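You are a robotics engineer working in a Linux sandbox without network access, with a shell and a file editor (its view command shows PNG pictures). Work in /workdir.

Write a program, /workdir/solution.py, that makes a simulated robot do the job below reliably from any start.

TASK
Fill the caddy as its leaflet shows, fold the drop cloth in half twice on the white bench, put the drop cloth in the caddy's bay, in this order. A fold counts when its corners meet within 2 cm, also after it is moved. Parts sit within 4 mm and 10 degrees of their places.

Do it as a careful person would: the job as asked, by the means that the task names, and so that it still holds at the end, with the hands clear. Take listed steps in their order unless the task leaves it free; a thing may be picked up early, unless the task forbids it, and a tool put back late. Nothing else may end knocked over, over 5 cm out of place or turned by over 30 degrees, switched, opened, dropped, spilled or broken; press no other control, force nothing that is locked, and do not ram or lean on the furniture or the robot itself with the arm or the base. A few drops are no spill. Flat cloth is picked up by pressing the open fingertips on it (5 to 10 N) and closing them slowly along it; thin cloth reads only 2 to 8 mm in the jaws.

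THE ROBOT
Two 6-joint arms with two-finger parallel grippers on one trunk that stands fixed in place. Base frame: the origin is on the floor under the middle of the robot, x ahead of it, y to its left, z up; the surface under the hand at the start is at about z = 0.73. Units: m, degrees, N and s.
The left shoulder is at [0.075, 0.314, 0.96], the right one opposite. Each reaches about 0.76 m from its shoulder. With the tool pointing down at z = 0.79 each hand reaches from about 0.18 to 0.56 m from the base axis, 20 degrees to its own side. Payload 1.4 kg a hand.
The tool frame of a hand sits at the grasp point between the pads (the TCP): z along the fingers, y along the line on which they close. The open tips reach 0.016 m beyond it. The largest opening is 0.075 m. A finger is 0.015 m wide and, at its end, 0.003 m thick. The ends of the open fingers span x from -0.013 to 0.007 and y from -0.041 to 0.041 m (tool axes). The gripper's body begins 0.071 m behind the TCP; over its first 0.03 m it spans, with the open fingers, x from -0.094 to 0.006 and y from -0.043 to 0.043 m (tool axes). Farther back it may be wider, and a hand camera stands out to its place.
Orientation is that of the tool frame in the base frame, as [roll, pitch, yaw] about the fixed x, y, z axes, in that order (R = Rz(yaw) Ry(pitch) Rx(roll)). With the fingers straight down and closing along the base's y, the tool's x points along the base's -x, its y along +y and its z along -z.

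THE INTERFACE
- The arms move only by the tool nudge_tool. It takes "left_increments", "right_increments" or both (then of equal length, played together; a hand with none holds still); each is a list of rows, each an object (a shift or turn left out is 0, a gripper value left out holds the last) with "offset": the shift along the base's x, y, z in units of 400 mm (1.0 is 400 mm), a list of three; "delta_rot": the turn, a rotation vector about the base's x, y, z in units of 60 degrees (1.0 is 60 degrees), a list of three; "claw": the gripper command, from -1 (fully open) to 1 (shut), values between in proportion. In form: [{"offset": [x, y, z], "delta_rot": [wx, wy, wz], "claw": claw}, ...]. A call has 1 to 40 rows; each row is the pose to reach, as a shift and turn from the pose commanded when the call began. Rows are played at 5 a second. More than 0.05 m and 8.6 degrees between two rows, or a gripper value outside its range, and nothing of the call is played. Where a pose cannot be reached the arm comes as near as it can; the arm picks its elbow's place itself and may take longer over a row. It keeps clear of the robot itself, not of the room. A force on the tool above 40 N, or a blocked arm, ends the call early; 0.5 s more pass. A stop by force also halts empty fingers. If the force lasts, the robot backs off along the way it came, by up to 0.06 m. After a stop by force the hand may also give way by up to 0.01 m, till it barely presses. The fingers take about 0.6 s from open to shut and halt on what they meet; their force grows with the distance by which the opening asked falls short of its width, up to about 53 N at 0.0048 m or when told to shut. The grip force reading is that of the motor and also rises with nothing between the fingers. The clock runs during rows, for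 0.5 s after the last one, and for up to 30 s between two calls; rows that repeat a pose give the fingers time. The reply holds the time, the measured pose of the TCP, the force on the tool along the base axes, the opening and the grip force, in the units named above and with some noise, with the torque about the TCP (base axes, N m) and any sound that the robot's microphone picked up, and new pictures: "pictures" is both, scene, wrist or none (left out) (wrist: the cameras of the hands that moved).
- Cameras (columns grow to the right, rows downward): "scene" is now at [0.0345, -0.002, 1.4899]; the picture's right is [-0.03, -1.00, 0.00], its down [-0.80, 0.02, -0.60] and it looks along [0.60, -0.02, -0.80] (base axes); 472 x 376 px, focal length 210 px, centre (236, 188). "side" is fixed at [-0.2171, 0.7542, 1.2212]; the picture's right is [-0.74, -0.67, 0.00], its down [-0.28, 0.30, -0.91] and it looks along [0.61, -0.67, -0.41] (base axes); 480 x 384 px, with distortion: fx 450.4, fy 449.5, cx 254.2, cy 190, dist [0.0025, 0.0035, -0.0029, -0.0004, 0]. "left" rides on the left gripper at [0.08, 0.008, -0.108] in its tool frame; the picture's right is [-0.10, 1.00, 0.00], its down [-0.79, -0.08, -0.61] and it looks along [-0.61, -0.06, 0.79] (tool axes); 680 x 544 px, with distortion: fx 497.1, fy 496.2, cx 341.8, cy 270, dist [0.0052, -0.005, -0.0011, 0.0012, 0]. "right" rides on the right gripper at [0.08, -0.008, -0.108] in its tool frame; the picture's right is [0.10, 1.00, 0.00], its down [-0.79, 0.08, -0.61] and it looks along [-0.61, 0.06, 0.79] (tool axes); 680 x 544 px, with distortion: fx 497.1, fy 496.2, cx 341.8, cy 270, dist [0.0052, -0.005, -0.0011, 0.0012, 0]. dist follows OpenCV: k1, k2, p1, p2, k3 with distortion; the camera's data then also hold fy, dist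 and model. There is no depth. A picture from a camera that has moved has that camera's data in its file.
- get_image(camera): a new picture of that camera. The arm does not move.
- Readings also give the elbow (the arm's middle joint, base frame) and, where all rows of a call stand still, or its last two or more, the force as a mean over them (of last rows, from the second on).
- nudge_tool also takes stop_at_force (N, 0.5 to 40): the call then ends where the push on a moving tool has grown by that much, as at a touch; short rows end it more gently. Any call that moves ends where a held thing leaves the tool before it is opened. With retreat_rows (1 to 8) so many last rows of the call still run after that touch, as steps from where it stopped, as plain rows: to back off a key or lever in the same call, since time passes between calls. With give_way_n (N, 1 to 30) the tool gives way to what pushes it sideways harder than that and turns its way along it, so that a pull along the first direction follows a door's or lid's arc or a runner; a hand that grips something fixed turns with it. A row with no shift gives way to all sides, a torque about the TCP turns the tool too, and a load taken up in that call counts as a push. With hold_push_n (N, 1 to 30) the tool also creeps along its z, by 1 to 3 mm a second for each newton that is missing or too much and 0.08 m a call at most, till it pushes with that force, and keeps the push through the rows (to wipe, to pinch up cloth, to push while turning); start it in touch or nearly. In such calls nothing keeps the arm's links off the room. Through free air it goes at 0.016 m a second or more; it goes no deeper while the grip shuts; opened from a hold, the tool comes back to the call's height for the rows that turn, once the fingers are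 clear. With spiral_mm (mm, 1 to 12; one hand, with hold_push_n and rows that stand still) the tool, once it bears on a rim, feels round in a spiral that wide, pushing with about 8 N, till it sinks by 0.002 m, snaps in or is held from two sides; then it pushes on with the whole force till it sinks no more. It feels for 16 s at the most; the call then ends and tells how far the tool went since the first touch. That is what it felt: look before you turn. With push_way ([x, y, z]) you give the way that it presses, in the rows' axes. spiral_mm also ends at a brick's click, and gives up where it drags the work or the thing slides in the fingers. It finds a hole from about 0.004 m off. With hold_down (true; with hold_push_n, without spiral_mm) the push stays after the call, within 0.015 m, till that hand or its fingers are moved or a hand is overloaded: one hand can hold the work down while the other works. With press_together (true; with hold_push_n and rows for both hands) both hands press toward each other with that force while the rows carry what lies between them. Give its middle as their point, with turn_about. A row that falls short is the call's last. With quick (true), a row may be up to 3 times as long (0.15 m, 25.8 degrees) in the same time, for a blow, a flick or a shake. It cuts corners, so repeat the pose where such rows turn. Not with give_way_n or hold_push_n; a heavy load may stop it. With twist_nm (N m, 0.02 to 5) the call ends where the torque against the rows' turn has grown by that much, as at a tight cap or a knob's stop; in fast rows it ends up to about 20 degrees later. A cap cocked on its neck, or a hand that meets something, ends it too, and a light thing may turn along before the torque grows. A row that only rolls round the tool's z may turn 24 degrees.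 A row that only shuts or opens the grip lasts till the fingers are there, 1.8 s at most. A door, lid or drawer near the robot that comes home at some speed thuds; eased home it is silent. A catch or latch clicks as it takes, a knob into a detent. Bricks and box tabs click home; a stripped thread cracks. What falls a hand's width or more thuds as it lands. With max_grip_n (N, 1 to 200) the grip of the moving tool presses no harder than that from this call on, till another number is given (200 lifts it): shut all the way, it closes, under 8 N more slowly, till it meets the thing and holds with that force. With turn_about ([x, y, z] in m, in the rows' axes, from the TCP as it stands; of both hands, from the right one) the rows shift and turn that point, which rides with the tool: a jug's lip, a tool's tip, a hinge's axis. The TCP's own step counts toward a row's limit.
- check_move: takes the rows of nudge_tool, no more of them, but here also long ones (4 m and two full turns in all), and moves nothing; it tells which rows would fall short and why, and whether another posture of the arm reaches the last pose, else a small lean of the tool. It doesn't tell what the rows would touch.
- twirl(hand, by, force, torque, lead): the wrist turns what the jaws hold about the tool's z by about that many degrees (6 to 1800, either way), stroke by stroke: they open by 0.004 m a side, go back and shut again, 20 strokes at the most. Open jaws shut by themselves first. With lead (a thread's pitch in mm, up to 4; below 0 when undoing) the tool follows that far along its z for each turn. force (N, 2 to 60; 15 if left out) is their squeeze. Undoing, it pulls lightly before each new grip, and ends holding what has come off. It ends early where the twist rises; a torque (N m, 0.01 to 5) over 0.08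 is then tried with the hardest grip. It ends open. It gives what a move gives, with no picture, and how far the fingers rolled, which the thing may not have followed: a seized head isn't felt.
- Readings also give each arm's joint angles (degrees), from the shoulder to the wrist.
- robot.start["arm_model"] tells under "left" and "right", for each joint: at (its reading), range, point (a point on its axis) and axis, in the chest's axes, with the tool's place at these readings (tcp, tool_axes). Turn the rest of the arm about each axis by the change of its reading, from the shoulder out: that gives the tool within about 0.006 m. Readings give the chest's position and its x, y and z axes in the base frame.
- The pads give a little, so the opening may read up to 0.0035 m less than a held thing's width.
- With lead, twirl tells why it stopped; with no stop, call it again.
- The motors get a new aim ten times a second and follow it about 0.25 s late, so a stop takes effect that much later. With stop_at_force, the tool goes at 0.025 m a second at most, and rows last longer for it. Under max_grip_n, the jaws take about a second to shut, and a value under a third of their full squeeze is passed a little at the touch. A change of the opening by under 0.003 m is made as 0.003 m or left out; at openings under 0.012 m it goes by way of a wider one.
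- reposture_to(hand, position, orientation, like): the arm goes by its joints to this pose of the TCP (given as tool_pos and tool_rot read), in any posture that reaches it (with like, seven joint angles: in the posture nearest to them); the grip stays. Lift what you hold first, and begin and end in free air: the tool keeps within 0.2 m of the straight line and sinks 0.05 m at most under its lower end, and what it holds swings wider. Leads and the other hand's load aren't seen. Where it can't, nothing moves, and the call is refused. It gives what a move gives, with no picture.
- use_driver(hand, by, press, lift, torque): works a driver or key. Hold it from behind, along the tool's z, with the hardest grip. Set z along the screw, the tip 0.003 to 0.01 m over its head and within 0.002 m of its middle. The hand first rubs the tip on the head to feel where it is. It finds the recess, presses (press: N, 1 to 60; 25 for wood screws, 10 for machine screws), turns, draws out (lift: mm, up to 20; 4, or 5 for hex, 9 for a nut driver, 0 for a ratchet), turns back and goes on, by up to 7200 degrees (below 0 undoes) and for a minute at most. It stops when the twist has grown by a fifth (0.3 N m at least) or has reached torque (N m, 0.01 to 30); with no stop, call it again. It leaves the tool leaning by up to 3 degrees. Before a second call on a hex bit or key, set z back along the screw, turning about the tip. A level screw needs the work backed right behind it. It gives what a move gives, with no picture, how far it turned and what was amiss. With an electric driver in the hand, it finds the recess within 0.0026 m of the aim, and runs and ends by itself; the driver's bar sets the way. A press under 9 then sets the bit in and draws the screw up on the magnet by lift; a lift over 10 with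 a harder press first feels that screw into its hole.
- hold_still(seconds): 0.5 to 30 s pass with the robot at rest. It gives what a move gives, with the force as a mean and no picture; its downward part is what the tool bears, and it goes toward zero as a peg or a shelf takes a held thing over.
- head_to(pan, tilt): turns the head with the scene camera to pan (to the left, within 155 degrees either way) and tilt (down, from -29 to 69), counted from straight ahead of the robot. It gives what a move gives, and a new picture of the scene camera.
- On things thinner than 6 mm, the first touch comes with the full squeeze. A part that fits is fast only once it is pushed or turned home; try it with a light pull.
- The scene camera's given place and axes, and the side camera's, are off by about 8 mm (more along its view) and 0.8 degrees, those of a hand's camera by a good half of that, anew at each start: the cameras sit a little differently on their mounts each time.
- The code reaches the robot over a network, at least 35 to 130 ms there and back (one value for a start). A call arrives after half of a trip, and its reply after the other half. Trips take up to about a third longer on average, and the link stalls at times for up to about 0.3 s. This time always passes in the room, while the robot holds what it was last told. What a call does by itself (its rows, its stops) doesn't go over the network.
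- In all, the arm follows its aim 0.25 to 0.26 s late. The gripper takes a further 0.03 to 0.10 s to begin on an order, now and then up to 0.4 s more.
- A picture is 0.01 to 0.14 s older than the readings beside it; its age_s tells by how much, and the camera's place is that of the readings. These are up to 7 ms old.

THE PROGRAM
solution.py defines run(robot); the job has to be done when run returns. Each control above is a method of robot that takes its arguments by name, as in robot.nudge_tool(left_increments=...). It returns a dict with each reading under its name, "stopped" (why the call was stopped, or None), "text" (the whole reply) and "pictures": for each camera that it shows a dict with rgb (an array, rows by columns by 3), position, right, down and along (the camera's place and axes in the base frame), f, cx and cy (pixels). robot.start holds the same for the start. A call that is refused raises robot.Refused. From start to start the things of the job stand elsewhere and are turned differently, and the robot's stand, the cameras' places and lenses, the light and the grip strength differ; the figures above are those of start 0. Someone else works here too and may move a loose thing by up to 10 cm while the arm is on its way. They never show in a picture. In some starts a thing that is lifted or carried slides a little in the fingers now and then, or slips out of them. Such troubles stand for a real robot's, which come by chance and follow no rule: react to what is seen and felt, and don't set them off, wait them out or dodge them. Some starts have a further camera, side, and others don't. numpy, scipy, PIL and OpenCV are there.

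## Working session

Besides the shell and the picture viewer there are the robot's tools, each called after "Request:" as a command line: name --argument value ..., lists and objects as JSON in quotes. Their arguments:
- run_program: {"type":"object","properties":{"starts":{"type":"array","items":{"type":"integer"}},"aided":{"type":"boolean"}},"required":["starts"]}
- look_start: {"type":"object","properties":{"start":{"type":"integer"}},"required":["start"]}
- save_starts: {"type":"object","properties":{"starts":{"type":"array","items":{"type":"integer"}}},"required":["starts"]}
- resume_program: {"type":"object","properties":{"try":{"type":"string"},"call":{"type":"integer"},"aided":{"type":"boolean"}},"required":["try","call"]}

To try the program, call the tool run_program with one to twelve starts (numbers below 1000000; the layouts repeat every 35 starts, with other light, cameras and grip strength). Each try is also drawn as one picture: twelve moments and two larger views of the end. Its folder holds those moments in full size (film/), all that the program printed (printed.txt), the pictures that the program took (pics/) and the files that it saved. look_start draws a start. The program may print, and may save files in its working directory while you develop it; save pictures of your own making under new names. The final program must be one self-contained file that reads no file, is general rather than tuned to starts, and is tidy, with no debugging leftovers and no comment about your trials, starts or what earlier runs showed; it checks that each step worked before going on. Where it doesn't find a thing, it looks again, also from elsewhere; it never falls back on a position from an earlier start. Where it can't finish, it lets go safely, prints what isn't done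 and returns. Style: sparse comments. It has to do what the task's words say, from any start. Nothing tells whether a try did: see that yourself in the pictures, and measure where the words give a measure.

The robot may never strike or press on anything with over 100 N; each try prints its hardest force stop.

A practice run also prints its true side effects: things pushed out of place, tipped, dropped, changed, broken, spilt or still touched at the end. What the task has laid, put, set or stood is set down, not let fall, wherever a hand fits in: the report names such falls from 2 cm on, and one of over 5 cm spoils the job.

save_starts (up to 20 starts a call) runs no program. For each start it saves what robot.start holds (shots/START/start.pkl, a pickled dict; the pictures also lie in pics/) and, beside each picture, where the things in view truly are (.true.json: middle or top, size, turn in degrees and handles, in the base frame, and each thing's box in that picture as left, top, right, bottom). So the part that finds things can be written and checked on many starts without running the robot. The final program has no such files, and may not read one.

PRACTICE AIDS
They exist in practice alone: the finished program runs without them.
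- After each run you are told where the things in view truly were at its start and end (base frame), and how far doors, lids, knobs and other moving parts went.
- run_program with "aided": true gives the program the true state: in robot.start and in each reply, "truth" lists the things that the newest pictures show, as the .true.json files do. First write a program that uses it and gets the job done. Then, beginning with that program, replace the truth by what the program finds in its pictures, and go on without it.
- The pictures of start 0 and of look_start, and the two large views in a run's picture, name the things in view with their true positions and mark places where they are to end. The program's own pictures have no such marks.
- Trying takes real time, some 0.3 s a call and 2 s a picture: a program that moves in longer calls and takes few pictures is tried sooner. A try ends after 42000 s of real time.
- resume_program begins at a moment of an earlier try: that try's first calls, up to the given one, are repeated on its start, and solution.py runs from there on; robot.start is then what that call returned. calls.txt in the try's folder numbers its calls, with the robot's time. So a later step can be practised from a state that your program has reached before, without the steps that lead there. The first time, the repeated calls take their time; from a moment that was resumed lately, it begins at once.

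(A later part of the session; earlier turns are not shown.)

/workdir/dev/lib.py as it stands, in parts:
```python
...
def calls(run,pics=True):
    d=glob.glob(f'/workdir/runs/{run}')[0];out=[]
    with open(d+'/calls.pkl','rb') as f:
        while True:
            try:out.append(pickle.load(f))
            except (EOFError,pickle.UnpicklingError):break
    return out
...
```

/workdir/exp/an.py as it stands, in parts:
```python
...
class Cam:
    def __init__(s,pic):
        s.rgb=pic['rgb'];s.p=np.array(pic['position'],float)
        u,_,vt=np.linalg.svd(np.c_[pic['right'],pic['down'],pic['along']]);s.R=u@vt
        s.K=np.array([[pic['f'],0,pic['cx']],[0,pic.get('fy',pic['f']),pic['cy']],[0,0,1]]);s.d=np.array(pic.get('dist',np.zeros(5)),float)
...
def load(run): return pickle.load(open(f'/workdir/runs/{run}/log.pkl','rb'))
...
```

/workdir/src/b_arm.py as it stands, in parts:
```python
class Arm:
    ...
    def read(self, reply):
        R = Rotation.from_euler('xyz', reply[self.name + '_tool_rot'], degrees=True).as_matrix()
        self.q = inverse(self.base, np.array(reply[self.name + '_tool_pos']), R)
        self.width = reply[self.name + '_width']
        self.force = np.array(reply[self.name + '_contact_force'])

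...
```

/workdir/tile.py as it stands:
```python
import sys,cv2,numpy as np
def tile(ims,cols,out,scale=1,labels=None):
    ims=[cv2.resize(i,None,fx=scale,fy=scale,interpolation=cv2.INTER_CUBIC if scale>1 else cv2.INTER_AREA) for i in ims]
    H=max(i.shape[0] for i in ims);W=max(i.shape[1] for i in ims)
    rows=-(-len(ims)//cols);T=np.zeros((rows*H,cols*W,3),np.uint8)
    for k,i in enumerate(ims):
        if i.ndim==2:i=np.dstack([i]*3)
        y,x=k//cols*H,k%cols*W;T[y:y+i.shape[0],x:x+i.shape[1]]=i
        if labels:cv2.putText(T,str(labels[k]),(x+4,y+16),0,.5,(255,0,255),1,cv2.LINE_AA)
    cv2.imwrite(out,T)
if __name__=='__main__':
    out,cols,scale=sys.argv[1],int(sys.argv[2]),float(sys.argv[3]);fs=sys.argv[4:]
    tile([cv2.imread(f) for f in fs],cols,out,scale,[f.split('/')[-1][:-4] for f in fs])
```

```bash
cd /workdir; cat /tmp/p1.py; echo ------; cat /tmp/p2.py; echo ------; cat dev/lib.py | head -60; grep -E "MOVE|NOPLAN|TROUBLE|DROPPED|SEATED|Trouble:|black" runs/036_start8/log.txt | cut -c1-150 | sed -n '38,120p'
```

```text
exec(open('/workdir/dev/lib.py').read())
import re
ims=[]
for S in (1,2,7,8,12):
    L=open(f'runs/036_start{S}/log.txt').read().split('located Half')[1]
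    ns=[int(x) for x in re.findall(r'>> (\d+) t\d+ pinched',L)]
    C=calls(f'036_start{S}')
    row=[]
    for n in (ns+ns)[:2]:
        k=next(k for k in range(n,n+4) if 'left' in (C[k][2].get('pictures') or {}))
        im=bgr(decode(C[k][2])['pictures']['left']['rgb'])[60:300,180:520][::-1,::-1].astype(np.float32)
        im=np.clip((im-np.percentile(im,2))*255/(np.percentile(im,99.5)-np.percentile(im,2)),0,255).astype(np.uint8)
        im=cv2.resize(im,None,fx=1.2,fy=1.2,interpolation=cv2.INTER_CUBIC);cv2.putText(im,f'{S} {k}',(5,20),0,.6,(0,0,255),2);row.append(im)
    ims.append(np.vstack(row))
cv2.imwrite('/tmp/s.png',np.hstack(ims))
------
exec(open('/workdir/dev/lib.py').read())
import re
ims=[]
for S in (0,2,1,7,12,4):
    L=open(f'runs/037_start{S}/log.txt').read().split('located Half')[1]
    ns=[int(x) for x in re.findall(r'>> (\d+) t\d+ pinched',L)]
    C=calls(f'037_start{S}')
    row=[]
    for n in ns[:2]:
        k=next(k for k in range(n,n+4) if 'left' in (C[k][2].get('pictures') or {}))
        im=bgr(decode(C[k][2])['pictures']['left']['rgb'])[0:400,100:600][::-1,::-1].astype(np.float32)
        im=np.clip((im-np.percentile(im,12))*255/(np.percentile(im,99.5)-np.percentile(im,12)),0,255).astype(np.uint8)
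        im=cv2.resize(im,None,fx=.9,fy=.9,interpolation=cv2.INTER_CUBIC);cv2.putText(im,f'{S} {k}',(5,20),0,.6,(0,0,255),2);row.append(im)
    ims.append(np.hstack(row))
cv2.imwrite('/tmp/s.png',np.vstack([np.hstack(ims[i:i+2]) for i in (0,2,4)]))
------
import sys,glob,pickle,json,os,time
sys.path[:0]=['/workdir']
from tile import tile
for _f in sorted(glob.glob('/workdir/src/*.py')): exec(compile(open(_f).read(),_f,'exec'))
np.set_printoptions(precision=4,suppress=True,linewidth=170)
def bgr(a): return np.ascontiguousarray(np.clip(a,0,255).astype(np.uint8)[...,::-1])
def shot(s): return pickle.load(open(f'/workdir/shots/{s}/start.pkl','rb'))
def truth(s): return json.load(open(f'/workdir/shots/{s%35}/pics/000_scene.true.json'))['things']
def dots(v,uv,col=(255,0,255),r=1,k=1):
    for u in np.reshape(uv,(-1,2)):
        if np.abs(u).max()<5000: cv2.circle(v,(int(((u[0]+.5)*k-.5)*16),int(((u[1]+.5)*k-.5)*16)),int(16*r),col,-1,cv2.LINE_AA,4)
def rect(view,o,ex,ey,nx,ny):
    i,j=np.meshgrid(np.arange(nx),np.arange(ny))
    v,s=view.sample(view.project(np.asarray(o)+i[...,None]*np.asarray(ex)+j[...,None]*np.asarray(ey)));return v,s
def calls(run,pics=True):
    d=glob.glob(f'/workdir/runs/{run}')[0];out=[]
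    with open(d+'/calls.pkl','rb') as f:
        while True:
            try:out.append(pickle.load(f))
            except (EOFError,pickle.UnpicklingError):break
    return out
def decode(r):
    r=dict(r)
    if r.get('pictures'):r['pictures']={c:{**p,'rgb':cv2.imdecode(p['rgb'],1)} for c,p in r['pictures'].items()}
    return r
class EndOfLog(BaseException):pass
class Replay:
    class Refused(Exception):pass
    def __init__(s,run):s.c=calls(run);s.start=decode(s.c[0][2]);s.n=0;s.truth={};s._truth(s.start)
    def _truth(s,r):
        t=r.get('truth') or []
        if isinstance(t,dict):t=t.get('things',[])
        if t:s.fresh=t
        for x in t:s.truth[x['name']]=x
    def __getattr__(s,name):
        if name.startswith('_'):raise AttributeError(name)
        def call(**k):
            s.n+=1
            if s.n>=len(s.c) or s.c[s.n][0]!=name:raise EndOfLog(f'{s.n} wanted {name}')
            s._truth(s.c[s.n][2]);return decode(s.c[s.n][2])
        return call
def log(*a):print(*a)
def true_marks(s):
    T={t['name']:t for t in truth(s)};oc=np.array(T['drop cloth']['own_corners']);c=T['paint caddy'];b=T['brown project board']
    return Caddy([*c['centre'][:2],radians(c['yaw'])]),Board([*b['centre'][:2],radians(b['yaw'])]),Sheet([*oc.mean(0)[:2],bearing(oc[3]+oc[2]-oc[0]-oc[1])])
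def gauge(world,s):
    "p,R taking true coordinates to the program's"
    A=np.array([m.frame[0] for m in true_marks(s)[:2]]);B=np.array([world.caddy.frame[0],world.board.frame[0]])
    R=about(UP,bearing(B[1]-B[0])-bearing(A[1]-A[0]));return B[1]-R@A[1],R
def surveyed(run):
    w=Worker(Replay(run));w.world=w.overview();views=w.survey();return w,views
def saved(s):
    "world, views, true parts of a stored survey"
    d=pickle.load(open(f'/workdir/v/sv{s}.pkl','rb'));views=[]
    for e in d['views']:
        v=View.__new__(View);v.__dict__.update(e);v.image=v.image.astype(np.float32);v.blurs={};v.name=v.arm;views.append(v)
    p,R=d['gauge'];T={}
    for t in d['truth']:
        if 'pot' in t['name']:T[t['name'].split()[0]]=(R@np.array(t['centre'])+p,t['tilt'],t['yaw'])
    return World(*(k(p) for k,p in zip((Caddy,Board,Sheet),d['marks']))),views,T
MOVE white right pitch 25 worth 0.031 [ 0.2749 -0.2463  0.736 ] t 545
SEATED white [-0.3  0.1 -0.3] [0.0037 0.0014 1.    ] 0.26 t 584
   notice black [0.2059 0.2824 0.7529] [0. 0. 1.] 0.10 0.11
   notice black [0.2051 0.2841 0.7598] [-0. -0.  1.] 0.11 0.09
   notice black [0.2066 0.2827 0.7524] [ 0. -0.  1.] 0.08 0.09
   notice black None
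   notice black None
   notice black [0.2018 0.0729 0.7449] [-0.97  0.25  0.01] 0.04 0.03
   notice black None
   notice black None
   notice black None
   notice black None
   notice black None
   notice black None
   notice black None
   notice black None
   notice black None
   notice black None
   notice black [ 0.7108 -0.2127  0.7445] [-0.27  0.96  0.  ] 0.07 0.05
   notice black [ 0.1749 -0.6181  0.7524] [-0.   -0.01  1.  ] 0.08 0.05
   notice black [ 0.1658 -0.5946  0.7517] [-0.01 -0.    1.  ] 0.02 0.02
   notice black None
   notice black None
<run_path>.Trouble: the black pot was not found
   notice black [0.2058 0.2837 0.7517] [-0. -0.  1.] 0.10 0.12
   notice black [0.2053 0.284  0.7584] [-0.   -0.01  1.  ] 0.11 0.11
   notice black None
   notice black None
   notice black None
   notice black [0.2009 0.073  0.7453] [-0.98  0.22  0.  ] 0.06 0.02
   notice black None
   notice black None
   notice black None
   notice black None
   notice black None
   notice black None
   notice black None
   notice black None
   notice black None
   notice black None
   notice black [ 0.7079 -0.2155  0.7456] [-0.11  0.99 -0.  ] 0.07 0.04
   notice black [ 0.1745 -0.6189  0.7517] [-0.    0.01  1.  ] 0.08 0.04
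   notice black None
   notice black None
<run_path>.Trouble: the black pot was not found
   notice black [0.2056 0.2838 0.7522] [ 0. -0.  1.] 0.10 0.11
   notice black [0.2053 0.284  0.7589] [-0. -0.  1.] 0.11 0.11
   notice black [0.2056 0.2827 0.7517] [0. 0. 1.] 0.09 0.11
   notice black [0.2055 0.2841 0.7583] [-0. -0.  1.] 0.11 0.11
   notice black None
   notice black None
   notice black [0.2041 0.0894 0.745 ] [-1.    0.02  0.  ] 0.05 0.04
   notice black None
   notice black None
   notice black None
   notice black None
   notice black None
   notice black [ 0.1985 -0.1554  0.7449] [-0.98  0.21  0.  ] 0.04 0.00
   notice black None
   notice black None
   notice black None
   notice black None
   notice black [ 0.7013 -0.2179  0.7451] [ 0.21  0.98 -0.  ] 0.05 0.02
   notice black [ 0.1749 -0.6186  0.7523] [ 0.01 -0.    1.  ] 0.07 0.06
   notice black None
   notice black None
<run_path>.Trouble: the black pot was not found
<run_path>.Trouble: not in the caddy: the black pot
<run_path>.Trouble: the fingers hold only the upper layer of the cloth
```

```bash
cd /workdir; cat src/g_parts.py
```

```text
# ---------------------------------------------------- seeing pots and brushes

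SURE = 0.16


def ramp(x, low, high):
    return np.clip((x - low) / (high - low), 0, 1)


def blur(image, sigma):
    if sigma < 3:
        return cv2.GaussianBlur(image, (0, 0), sigma)
    size = (int(2.45 * sigma) | 1,) * 2
    return cv2.blur(cv2.blur(image, size), size)


class Profile:
    """A turned shape, in millimetres and degrees.

    Rings are (height, radius, slope of the face below, slope of the face above); stops are (height, radius, tint).
    """

    def __init__(self, rings, stops):
        rows = [(s, r, a, below, above, 0) for s, r, below, above in rings
                for a in (range(-60, 61, 20) if below == above else range(10, 360, 20))]
        rows += [(s, r, 0, 0, 0, side) for s, r, _ in stops for side in (1, -1)]
        patches = [(s, r, a, 0, tint) for s, r, tint in stops for a in (-40, 0, 40)]
        for (s, r, _, _), face, (_, _, tint) in ((rings[0], -90, stops[0]), (rings[-1], 90, stops[-1])):
            patches += [(s, 0.8 * r, a, face, tint) for a in range(0, 360, 30)]
        self.tints = np.array([patch[4] for patch in patches])
        self.patches = np.transpose([patch[:4] for patch in patches] * np.array([0.001, 0.001, pi / 180, pi / 180]))
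        self.rows = np.transpose(rows * np.array([0.001, 0.001, pi / 180, pi / 180, pi / 180, 1]))

    @staticmethod
    def surface(feet, axes, eye, s, r, angles, slopes, sides=0):
        """Points at angles from the side that faces the eye, their radial directions, and how squarely they are seen."""
        feet, axes = feet[:, None], axes[:, None]
        height = ((eye - feet) * axes).sum(-1)
        across = eye - feet - height[..., None] * axes
        distance = norm(across, axis=-1)
        angles = angles + sides * np.arccos(np.minimum(r / np.maximum(distance, 1e-6), 1))
        radial = cos(angles)[..., None] * unit(across) + sin(angles)[..., None] * np.cross(axes, unit(across))
        facing = np.max([cos(slope) * (distance * cos(angles) - r) + sin(slope) * (height - s) for slope in slopes], 0)
        facing = np.where(sides != 0, distance - r, facing) / np.hypot(distance, height - s)
        return feet + s[:, None] * axes + r[:, None] * radial, radial, facing

    def contour(self, feet, axes, eye):
        """Contour points and tangents for many placings, and which of them face the eye."""
        s, r, angles, below, above, sides = self.rows
        points, radial, facing = self.surface(feet, axes, eye, s, r, angles, (below, above), sides)
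        return points, np.where(sides[:, None] != 0, axes[:, None], np.cross(axes[:, None], radial)), facing > 0.1

    def skin(self, feet, axes, eye):
        """Points on the side and on both ends, and which of them face the eye."""
        s, r, angles, slopes = self.patches
        points, _, facing = self.surface(feet, axes, eye, s, r, angles, [slopes])
        return points, facing > 0.25


POT = Profile([(0, 13.5, -90, -45), (1.5, 15, -45, 0), (12, 15, 0, 0), (28, 15, 0, 0), (31.1, 15, 0, 0), (33, 14.7, 0, 0),
               (42.8, 14.7, 0, 45), (44, 13.9, 45, 90)],
              [(4, 15, 'paint'), (9, 15, 'paint'), (13.5, 15, 'label'), (15, 15, 'label'), (20, 15, 'label'), (25, 15, 'label'),
               (29.7, 15, 'paint'), (36, 14.7, 'paint'), (40, 14.7, 'paint')])
BRUSH = Profile([(0, 5, -90, -45), (1.45, 6.45, -45, 0), (62.1, 6.8, 0, 0), (80.35, 6.8, 0, 0), (98, 7.3, 0, 90)],
                [(s, 6.45, 'wood') for s in range(4, 62, 6)] + [(s, 6.8, 'label') for s in (66, 71, 76)] + [(86, 6.6, 'tuft'), (93, 7.05, 'tuft')])


def tint_maps(r, g, b):
    """From logarithmic colours, how much each pixel looks like each material."""
    redness, warmth, light = r - g, (r + g) / 2 - b, (r + g + b) / 3
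    colour = np.abs(redness) + np.abs(warmth)
    neutral = ramp(colour, 0.3, 0.15)
    return {'red': ramp(redness - 0.4 * warmth, 0.2, 0.45),
            'green': ramp(0.6 * np.minimum(warmth, 0) - redness, 0.12, 0.3),
            'blue': ramp(warmth - 0.25 * ramp(light, -0.8, -1.6), -0.35, -0.6),
            'yellow': ramp(warmth - 1.5 * np.abs(redness), 0.35, 0.65),
            'black': np.maximum(neutral * ramp(light, -0.05, -0.35), ramp(light, -1.5, -2) * ramp(colour, 0.6, 0.4)),
            'white': neutral * ramp(light, -1.0, -0.6),
            'label': ramp(colour, 0.6, 0.3) * ramp(light, -1.3, -0.9),
            'wood': ramp(warmth, 0.15, 0.3) * ramp(warmth, 0.8, 0.6) * ramp(redness, 0, 0.08),
            'tuft': ramp(warmth, 0.08, 0.2) * ramp(warmth, 0.6, 0.45),
            'light': ramp(light, -2.5, 0.5)}


class Tints:
    """A picture as maps of how much each pixel looks like each paint, and of edge directions."""

    def __init__(self, view, world):
        self.view, self.lenience = view, 0
        uv = grid(340, 12)[:, :2] + view.centre
        colours, seen = view.sample(uv)
        ratios = (colours / world.albedo(view.on_plane(uv, BENCH)))[seen]
        known = np.isfinite(ratios[:, 0])
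        white = np.median(ratios[known] if known.sum() > 30 else colours[seen], 0).astype(np.float32)
        self.scale = 0.001 * view.focal[0] / norm(view.on_plane([view.centre[0], 150], BENCH + 0.03) - view.p)
        self.scale = max(self.scale, 1.2)
        smooth = blur(np.log(view.image / white + 0.04), 0.5 * self.scale)
        self.maps = {tint: (255 * share).astype(np.uint8) for tint, share in tint_maps(*cv2.split(smooth)).items()}
        gx, gy = (self.scale * cv2.Sobel(smooth, -1, *order, scale=1 / 8) for order in ((1, 0), (0, 1)))
        tensor = blur(np.stack([gx * gx - gy * gy, 2 * gx * gy, gx * gx + gy * gy], -1).mean(2), 0.5 * self.scale)
        crest = cv2.dilate(tensor[..., 2], cv2.getStructuringElement(cv2.MORPH_ELLIPSE, (int(3 * self.scale) | 1,) * 2))
        self.ridges = tensor * ((view.hidden == 0) / (np.sqrt(tensor[..., 2] * crest) + 0.018 ** 2))[..., None]

    def without(self, parts):
        picture = copy(self)
        picture.view = self.view.without(parts)
        return picture

    def share(self, tint, uv, chosen):
        """The mean of a map over the chosen points that are in view; one half if there are none."""
        values, visible = self.view.sample(uv, self.maps[tint])
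        visible &= chosen
        return ((values * visible).sum(1) / 255 + 0.5) / (visible.sum(1) + 1)

    def promise(self, name, middles):
        """A quick guess of where a part may be, and where that can be seen."""
        a, b, strength = np.moveaxis(blur(self.ridges, 10 * self.scale), -1, 0)
        tint = blur(self.maps[name if name in PAINTS else 'wood'].astype(np.float32), 6 * self.scale)
        return self.view.sample(self.view.project(middles), tint * (strength - 0.7 * np.hypot(a, b)))

    def score(self, name, feet, axes, sunk):
        """How well each placing of a part fits edges and tints, and the share of it that is in view."""
        view, profile = self.view, POT if name in PAINTS else BRUSH
        points, tangents, facing = profile.contour(feet, axes, view.p)
        uv = view.project(points)
        x, y = np.moveaxis(unit(view.project(points + 1e-4 * tangents) - uv), -1, 0)
        ridges, seen = view.sample(uv, self.ridges)
        facing &= profile.rows[0] >= sunk
        seen &= facing
        edges = (((y * y - x * x) * ridges[..., 0] - 2 * x * y * ridges[..., 1]) * seen).sum(1) / (seen.sum(1) + 3)
        points, shown = profile.skin(feet, axes, view.p)
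        uv, shown = view.project(points), shown & (profile.patches[0] >= sunk)
        bands = {tint: profile.tints == tint for tint in profile.tints}
        main, *others = (self.share(name if tint == 'paint' else tint, uv[:, band], shown[:, band]) for tint, band in bands.items())
        if name in ('black', 'white'):
            paint, label = (self.share('light', uv, shown & band & (profile.patches[3] == 0)) for band in bands.values())
            main = main * (ramp(label - paint, -0.05, 0.12) if name == 'black' else ramp(label - paint, 0.25, 0.08))
            self.debug = label - paint  #D
        return edges * np.maximum(main, self.lenience) * (0.7 + 0.3 * np.mean(others, 0)), seen.sum(1) / facing.sum(1)


def joint_score(pictures, name, feet, axes, sunk=0):
    total, weight = np.zeros(len(feet)), np.full(len(feet), 0.15)
    for picture in pictures:
        inside = np.flatnonzero((np.abs(picture.view.project(feet) - [340, 210]) < [390, 260]).all(1))
        for first in range(0, len(inside), 400):
            some = inside[first:first + 400]
            scores, shares = picture.score(name, feet[some], axes[some], sunk)
            total[some] += scores * shares ** 2
            weight[some] += shares ** 2
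    return total / weight


def fit_part(part, views, reaches, spread, frame=np.eye(3)):
    """Move the part till its contour fits the pictures. The spread of turn and shift is along the frame's axes."""
    state, profile = np.zeros(6), POT if part.is_pot else BRUSH
    for reach in reaches:
        residuals, jacobians, visible = [], [], 0
        for view in views:
            points, tangents, facing = (a[0] for a in profile.contour(part.foot[None], part.axis[None], view.p))
            pixel = norm(part.middle - view.p) / view.focal[0]
            facing = facing & (profile.rows[0] >= part.sunk)
            pixels, normal, found, seen = view.match(Edges(points, tangents, 0), max(np.round(reach / pixel), 1.5))
            found, visible = found & facing, visible + (seen & facing).sum()
            residual, gradient = view.misfit(points[found], pixels[found], normal[found])
            residuals.append(residual * pixel)
            jacobians.append(twist_jacobian(points[found] @ frame, gradient @ frame, part.middle @ frame) * pixel)
        residual, jacobian, step = np.concatenate(residuals), np.vstack(jacobians), np.zeros(6)
        for _ in range(3):
            step += robust_step(residual + jacobian @ step, jacobian, reach / 4, state + step, np.array(spread))
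        state += step
        R = turn(frame @ step[:3])
        part = part.moved(part.middle - R @ part.middle + frame @ step[3:], R)
    part.quality = np.exp(-((residual + jacobian @ step) / 0.0005) ** 2).sum() / (visible + 5)
    return part


def find_part(name, pictures, world, centre, reach):
    """The places round centre where the part seems to stand or lie, best first."""
    model = Part(name, centre)
    spots = at_height(centre, 0) + grid(reach, 0.003)
    spots = spots.reshape(round(len(spots) ** 0.5), -1, 3)
    spots[..., 2] = world.floor(spots)
    ground, spots = np.isfinite(spots[..., 2]), np.nan_to_num(spots, nan=BENCH)
    directions = level(radians(np.arange(0, 180 if model.is_pot else 360, 12 if model.is_pot else 6)))
    found, many = [], 900 if name in ('red', 'yellow', 'green', 'blue') else 3000
    for axes, rise, count in ((UP[None], model.length / 2, many), (directions, model.radius, 8 * many // len(directions))) if ground.any() else ():
        values, seen = np.swapaxes([picture.promise(name, spots + rise * UP) for picture in pictures], 0, 1)
        values = (values * seen).sum(0) / (seen.sum(0) + 0.3)
        middles = spots[ground][np.argsort(-values[ground])[:count]] + rise * UP
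        scores = np.array([joint_score(pictures, name, middles - axis * model.length / 2, np.tile(axis, (len(middles), 1)))
                           for axis in axes])
        best, axes = scores.max(0), axes[scores.argmax(0)]
        for _ in range(5):
            i = best.argmax()
            if best[i] > 0.1:
                found.append(settle(Part(name, middles[i] - axes[i] * model.length / 2, axes[i]), pictures))
            best[norm(middles - middles[i], axis=1) < 0.015] = 0
    return sorted(found, key=lambda part: -part.score)


def find_near(part, pictures):
    """The part within two centimetres of where it should be, at any height; a brush may lean."""
    frame = frame_along(unit(part.middle - pictures[0].view.p), pictures[0].view.R[:, 0])
    shifts, fits = np.vstack([grid(0.02, 0.002) + depth * UP for depth in np.arange(-3, 4) * 0.007]) @ frame.T, []
    for R in about(frame[:, 2], [0] if part.is_pot else [0, -0.1, 0.1]):
        guess = part.moved(part.middle - R @ part.middle, R)
        scores = joint_score(pictures, part.name, guess.foot + shifts, np.tile(guess.axis, (len(shifts), 1)), part.sunk)
        fits += [settle(guess.moved(shifts[i], np.eye(3)), pictures) for i in np.argsort(-scores * (1 - 8 * norm(shifts, axis=1)))[:2]]
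        best = max(fits, key=lambda fit: fit.score)
        if best.score > 2 * SURE:
            break
    return best


def rated(part, pictures):
    part.score = joint_score(pictures, part.name, part.foot[None], part.axis[None], part.sunk)[0] * np.sqrt(part.quality)
    return part


def settle(part, pictures):
    """Refine a rough placing, either way round."""
    views = [picture.view for picture in pictures]
    spread = [0.025, 0.025, 0.2, 0.004, 0.004, 0.002]
    fits = [rated(fit_part(guess, views, (0.003, 0.002, 0.0012, 0.0008, 0.0006), spread), pictures)
            for guess in [part, part.reversed()][:1 if part.sunk else 2]]
    fits.sort(key=lambda fit: -fit.score * (0.6 if fit.axis[2] < -0.8 else 1))
    fits[0].rival = fits[-1].score  #D
    return fits[0]


def find_held(held, picture, trust):
    """The part in the tool frame, after whatever it has slid or turned in the fingers; trust favours that it has not."""
    view, picture.lenience = picture.view, 0.6 if held.is_pot else 1
    p, R = view.tool()

    def refined(guess):
        fit = fit_part(guess, [view], (0.0012, 0.0008, 0.0006, 0.0005), [0.02, 0.06, 0.02, 0.002, 0.001, 0.002], R)
        return rated(fit, [picture])

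    guess = held.moved(p, R)
    across = unit(np.cross(R[:, 1], guess.middle - view.p))
    shifts = grid(0.012, 0.001)[:, :2]
    shifts = shifts[np.abs(wrap(shifts[:, 1] * 500 * pi)) < 1] @ [across, np.cross(across, R[:, 1])]
    axes = np.repeat(about(R[:, 1], radians(np.arange(-27, 28, 3))) @ guess.axis, len(shifts), 0)
    feet = guess.middle + np.resize(shifts, axes.shape) - axes * held.length / 2
    scores = joint_score([picture], held.name, feet, axes, held.sunk)
    nearness = 1 / (1 + (norm(np.resize(shifts, axes.shape), axis=1) / 0.006) ** 2 + (1 - axes @ guess.axis) / 0.02)
    same = refined(guess)
    moved = max((refined(Part(held.name, feet[i], axes[i], held.sunk)) for i in {*np.argsort(-scores)[:3], np.argmax(scores * nearness)}),
                key=lambda fit: fit.score / (1 + (norm(fit.middle - guess.middle) / 0.018) ** 2))
    turned = refined(moved.reversed())
    log('   held scores', [round(float(f.score), 2) for f in (same, moved, turned)])  #D
    best = max((trust * same.score, 0, same), (moved.score, 1, moved), (0.8 * turned.score * (not held.sunk), 2, turned))[2]
    return best.seen_from(p, R), best.score


def fit_caddy(caddy, view, hole, reach):
    """The camera moved till the caddy fits the picture, and by how many samples that is better than chance."""
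    across = frame_along(unit(hole - view.p), view.R[:, 0])
    holes, shifts = caddy.holes().moved(*caddy.frame), grid(reach, 0.002) @ across.T
    outline, rims = Edges.join([holes, caddy.edges(view)]), Edges.join([holes, caddy.rims(caddy.local(view.p)).moved(*caddy.frame)])
    best = -np.inf, view
    for depth, swing in ((0, 0), (0, 1), (0, -1), (1, 0), (-1, 0), (0, 1), (0, -1), (0, 0)):
        camera, R = copy(best[1]), about(UP, 0.03 * swing)
        camera.p, camera.R = hole + R @ (camera.p - hole + 0.005 * depth * across[:, 2]), R @ camera.R
        camera.p = camera.p - shifts[camera.support(outline, shifts, 5).argmax()]
        for reaches in ((12, 8, 5), (5, 3, 2)):
            fitting, visible = fit_camera(camera, rims, reaches, 0.008, 0.005)
        if fitting - 0.5 * visible > best[0] + 4:
            best = fitting - 0.5 * visible, camera
    fit_caddy.all = best[0]  #D
    return best


def find_seat(part, view, world):
    """Where the picture shows the part's seat, or None. Corrects the caddy's place."""
    caddy, name = world.caddy, part.name
    masked = view.without([part, *(world.parts[other] for other in world.done)])
    for reach in (0.006, 0.024, 0):
        guess = caddy if reach else sweep(caddy, [masked], 0.12, 0.004, radians(np.arange(-30, 31, 3)), 8)[0][1]
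        seat = Part(name, guess.world([*Caddy.HOLES[name][:2], Caddy.FLOOR]), sunk=DEPTH)
        excess, camera = fit_caddy(guess, masked, seat.along(DEPTH), reach or 0.01)
        if excess > 10:
            R = view.R @ camera.R.T
            seat = seat.moved(view.p - R @ camera.p, R)
            caddy.place = guess.place + [0, 0, turn_of(R)[2]]
            caddy.place[:2] += (seat.foot - world.seat(name).foot)[:2]
            world.parts.update({other: world.seat(other) for other in world.done})
            return seat
    return None
```

```bash
cd /workdir; cat > /tmp/k1.py <<'E'
exec(open('/workdir/dev/lib.py').read())
C=calls('036_start8')
T=[t for t in (C[0][2]['truth'] if isinstance(C[0][2]['truth'],list) else C[0][2]['truth']['things']) if 'black' in t['name'] or 'board' in t['name']]
print([(t['name'],t['centre'],t.get('tilt'),t.get('yaw')) for t in T])
ims=[]
P=np.array([.2055,.283,.753])
for k,c in enumerate(C[:80]):
    for cam,p in (c[2].get('pictures') or {}).items():
        if cam!='left': continue
        d=P-np.array(p['position']);z=d@p['along'];u,v=p['cx']+p['f']*(d@p['right'])/z,p['cy']+p['f']*(d@p['down'])/z
        if z>0 and 0<u<680 and 0<v<544:
            im=cv2.imdecode(p['rgb'],1)[...,::-1];im=cv2.copyMakeBorder(np.ascontiguousarray(im),130,130,130,130,0)[int(v):int(v)+260,int(u):int(u)+260].copy()
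            cv2.putText(im,f'{k} {z:.2f}',(5,20),0,.6,(0,0,255),2);ims.append(im)
print(len(ims));ims=ims[:10]+[0*ims[0]]*(10-len(ims[:10]))
cv2.imwrite('/tmp/s.png',np.vstack([np.hstack(ims[:5]),np.hstack(ims[5:])]))
E
OMP_NUM_THREADS=1 python /tmp/k1.py
```

```text
Traceback (most recent call last):
  File "/tmp/k1.py", line 2, in <module>
    C=calls('036_start8')
  File "<string>", line 17, in calls
FileNotFoundError: [Errno 2] No such file or directory: '/workdir/runs/036_start8/calls.pkl'
```

View /tmp/s.png

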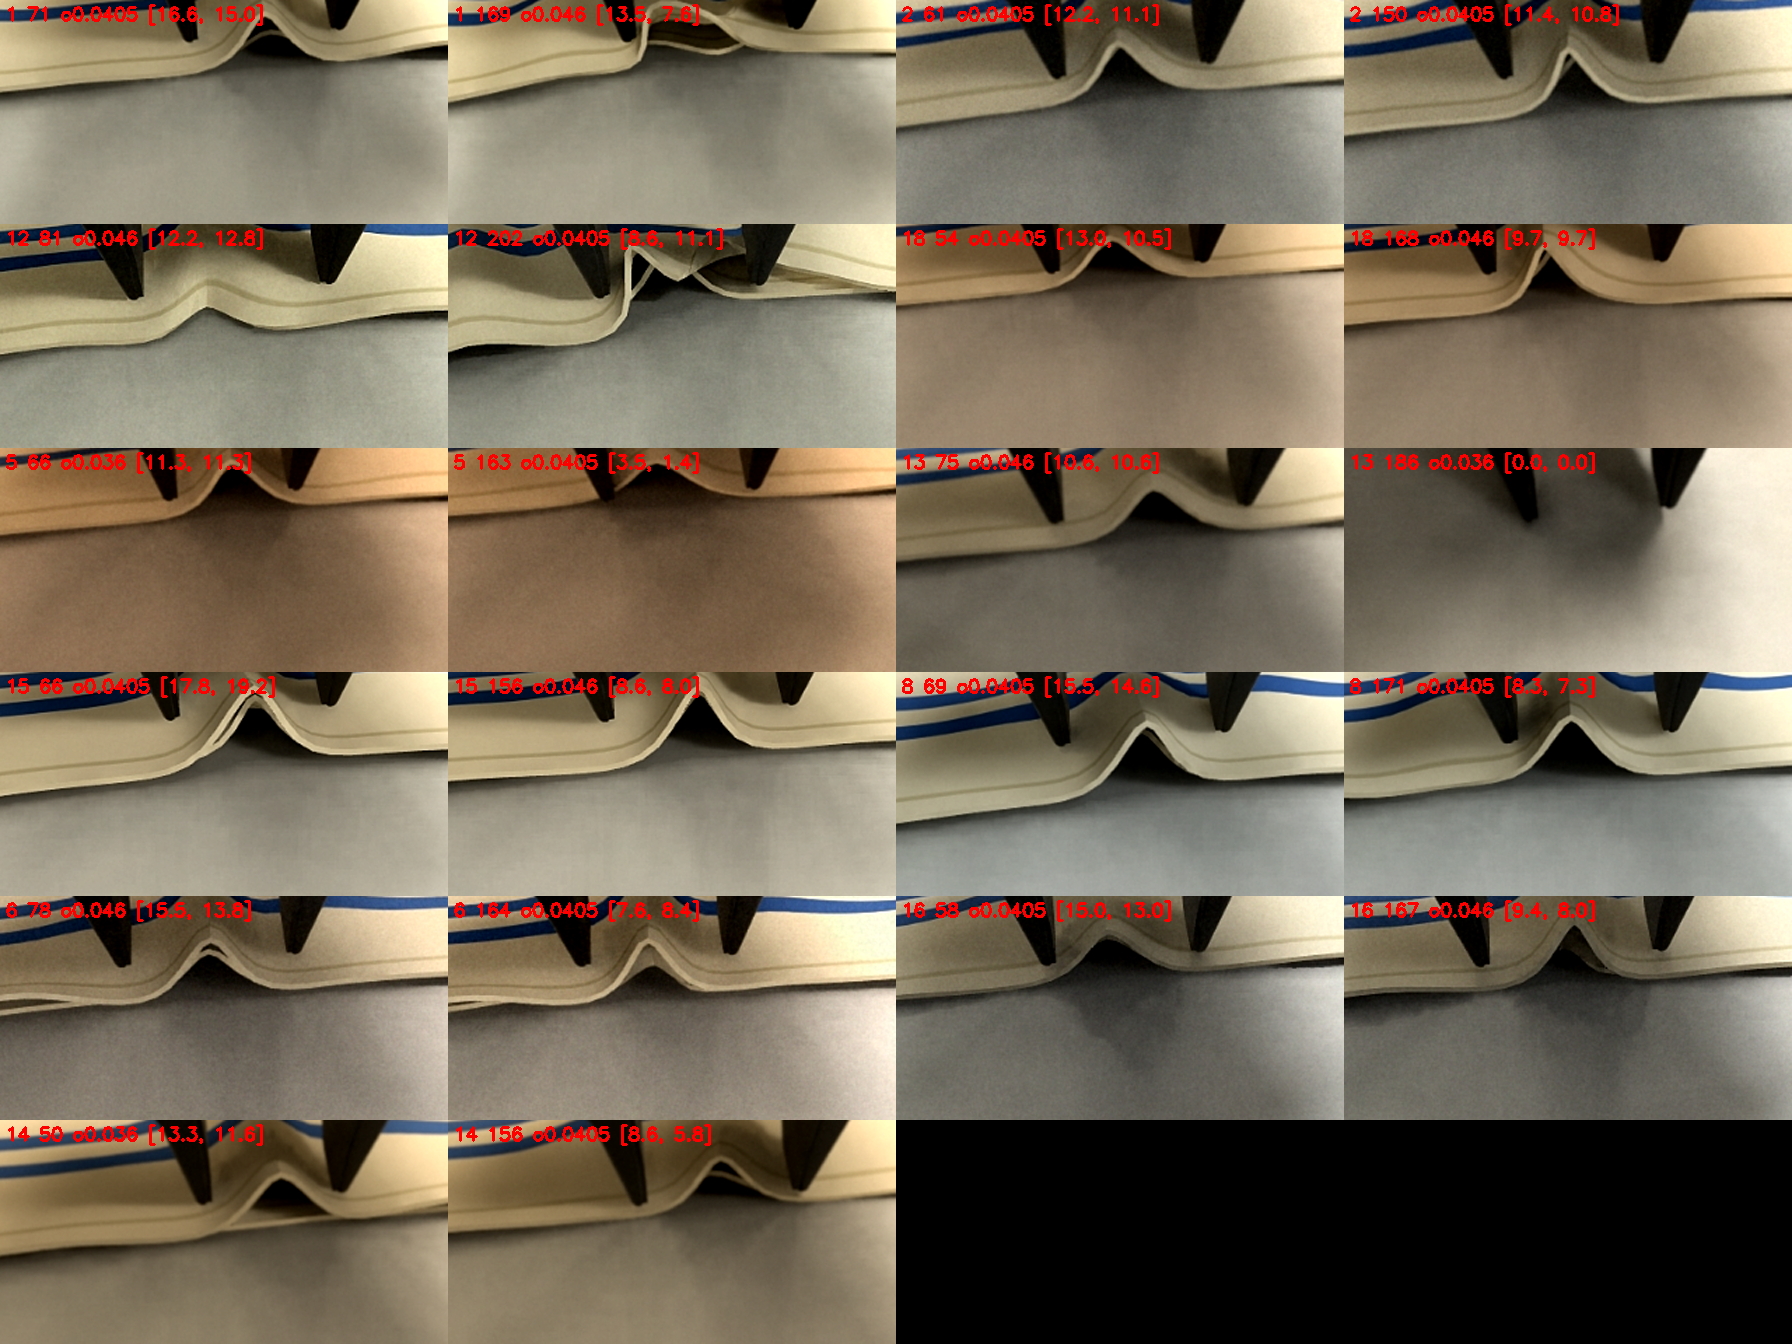

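```bash
cd /workdir; ls -la runs/036_start8 | head -20; ls runs/036_start*/calls.pkl runs/035_start*/calls.pkl 2>/dev/null; ls runs/036_start8/pics 2>/dev/null | head -20; df -h /workdir | tail -1; grep -n "black\|board" runs/036_start8/printed.txt | head
```

```text
total 1240
drwxr-xr-x   2 agent agent    4096 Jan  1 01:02 .
drwxr-xr-x 328 agent agent   12288 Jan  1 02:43 ..
-rw-r--r--   1 agent agent    8489 Jan  1  1970 calls.txt
-rw-r--r--   1 agent agent    3801 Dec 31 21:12 filled.pkl
-rw-r--r--   1 agent agent 1064351 Jan  1  1970 film.png
-rw-r--r--   1 agent agent   24260 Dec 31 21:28 log.txt
-rw-r--r--   1 agent agent     117 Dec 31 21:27 printed.txt
-rw-r--r--   1 agent agent  135294 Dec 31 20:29 solution.py
-rw-r--r--   1 agent agent    3456 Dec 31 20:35 state.pkl
/dev/vda        252G  7.5G   74G  10% /
1:FILL Trouble('not in the caddy: the black pot')
```

```bash
cd /workdir; ls v | tr '\n' ' ' | cut -c1-600; ls runs/*/calls.pkl | tr '\n' ' ' | cut -c1-1500; echo; python - <<'E'
import json
for t in json.load(open('/workdir/shots/8/pics/000_scene.true.json'))['things']: print(t['name'], t.get('centre'), t.get('tilt'), t.get('yaw'))
E
```

```text
a.png col_035_0.pkl col_035_14.pkl col_035_16.pkl col_035_18.pkl col_035_4.pkl col_035_6.pkl col_035_9.pkl kin0.pkl kin1.pkl kin12.pkl kin13.pkl kin16.pkl kin2.pkl kin3.pkl kin4.pkl kin5.pkl kin6.pkl kin7.pkl kin9.pkl ortho-0.02.png ortho-0.026.png ortho0.01.png ortho0.png scene_a.png scene_b.png scene_c.png side0.png t.png 
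runs/005_start0/calls.pkl runs/005_start1/calls.pkl runs/005_start12/calls.pkl runs/005_start13/calls.pkl runs/005_start16/calls.pkl runs/005_start2/calls.pkl runs/005_start3/calls.pkl runs/005_start4/calls.pkl runs/005_start5/calls.pkl runs/005_start6/calls.pkl runs/005_start7/calls.pkl runs/005_start9/calls.pkl runs/006_start13/calls.pkl runs/007_start1/calls.pkl runs/007_start12/calls.pkl runs/007_start13/calls.pkl runs/007_start2/calls.pkl runs/007_start6/calls.pkl runs/008_start1/calls.pkl runs/008_start12/calls.pkl runs/008_start13/calls.pkl runs/008_start16/calls.pkl runs/008_start2/calls.pkl runs/008_start3/calls.pkl runs/008_start6/calls.pkl runs/008_start9/calls.pkl runs/010_start1/calls.pkl runs/010_start12/calls.pkl runs/010_start13/calls.pkl runs/010_start16/calls.pkl runs/010_start2/calls.pkl runs/010_start3/calls.pkl runs/010_start6/calls.pkl runs/010_start9/calls.pkl runs/011_start1/calls.pkl runs/011_start13/calls.pkl runs/011_start16/calls.pkl runs/011_start2/calls.pkl runs/011_start3/calls.pkl runs/011_start5/calls.pkl runs/011_start6/calls.pkl runs/011_start9/calls.pkl runs/012_start1/calls.pkl runs/012_start12/calls.pkl runs/012_start13/calls.pkl runs/012_start16/calls.pkl runs/012_start2/calls.pkl runs/012_start3/calls.pkl runs/012_start5/calls.pkl runs/012_start6/calls.pkl runs/012_start7/calls.pkl runs/012_start9/calls.pkl runs/013_start1/calls.pkl runs/013_start12/calls.pkl runs/013_start13/calls.pkl runs/013_start16/calls.pkl runs/013_start2/calls.pk

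paint caddy [0.437, -0.273, 0.748] 0 -94.0
red paint pot [0.31, 0.425, 0.752] 0 -180.0
yellow paint pot [0.407, 0.43, 0.752] 0 80.0
green paint pot [0.593, 0.278, 0.745] 90 -83.0
blue paint pot [0.293, 0.256, 0.764] 0 173.0
white paint pot [0.55, 0.4, 0.752] 0 -136.0
black paint pot [0.21, 0.289, 0.752] 0 -1.0
stencil brush [0.515, 0.341, 0.791] 0 -84.0
stencil brush [0.521, 0.29, 0.791] 0 -84.0
stencil brush [0.526, 0.238, 0.791] 0 -84.0
drop cloth [0.445, 0.049, 0.731] None None
caddy's bay None None -94.0
brown project board [0.416, 0.279, 0.745] 0 -84.0
```

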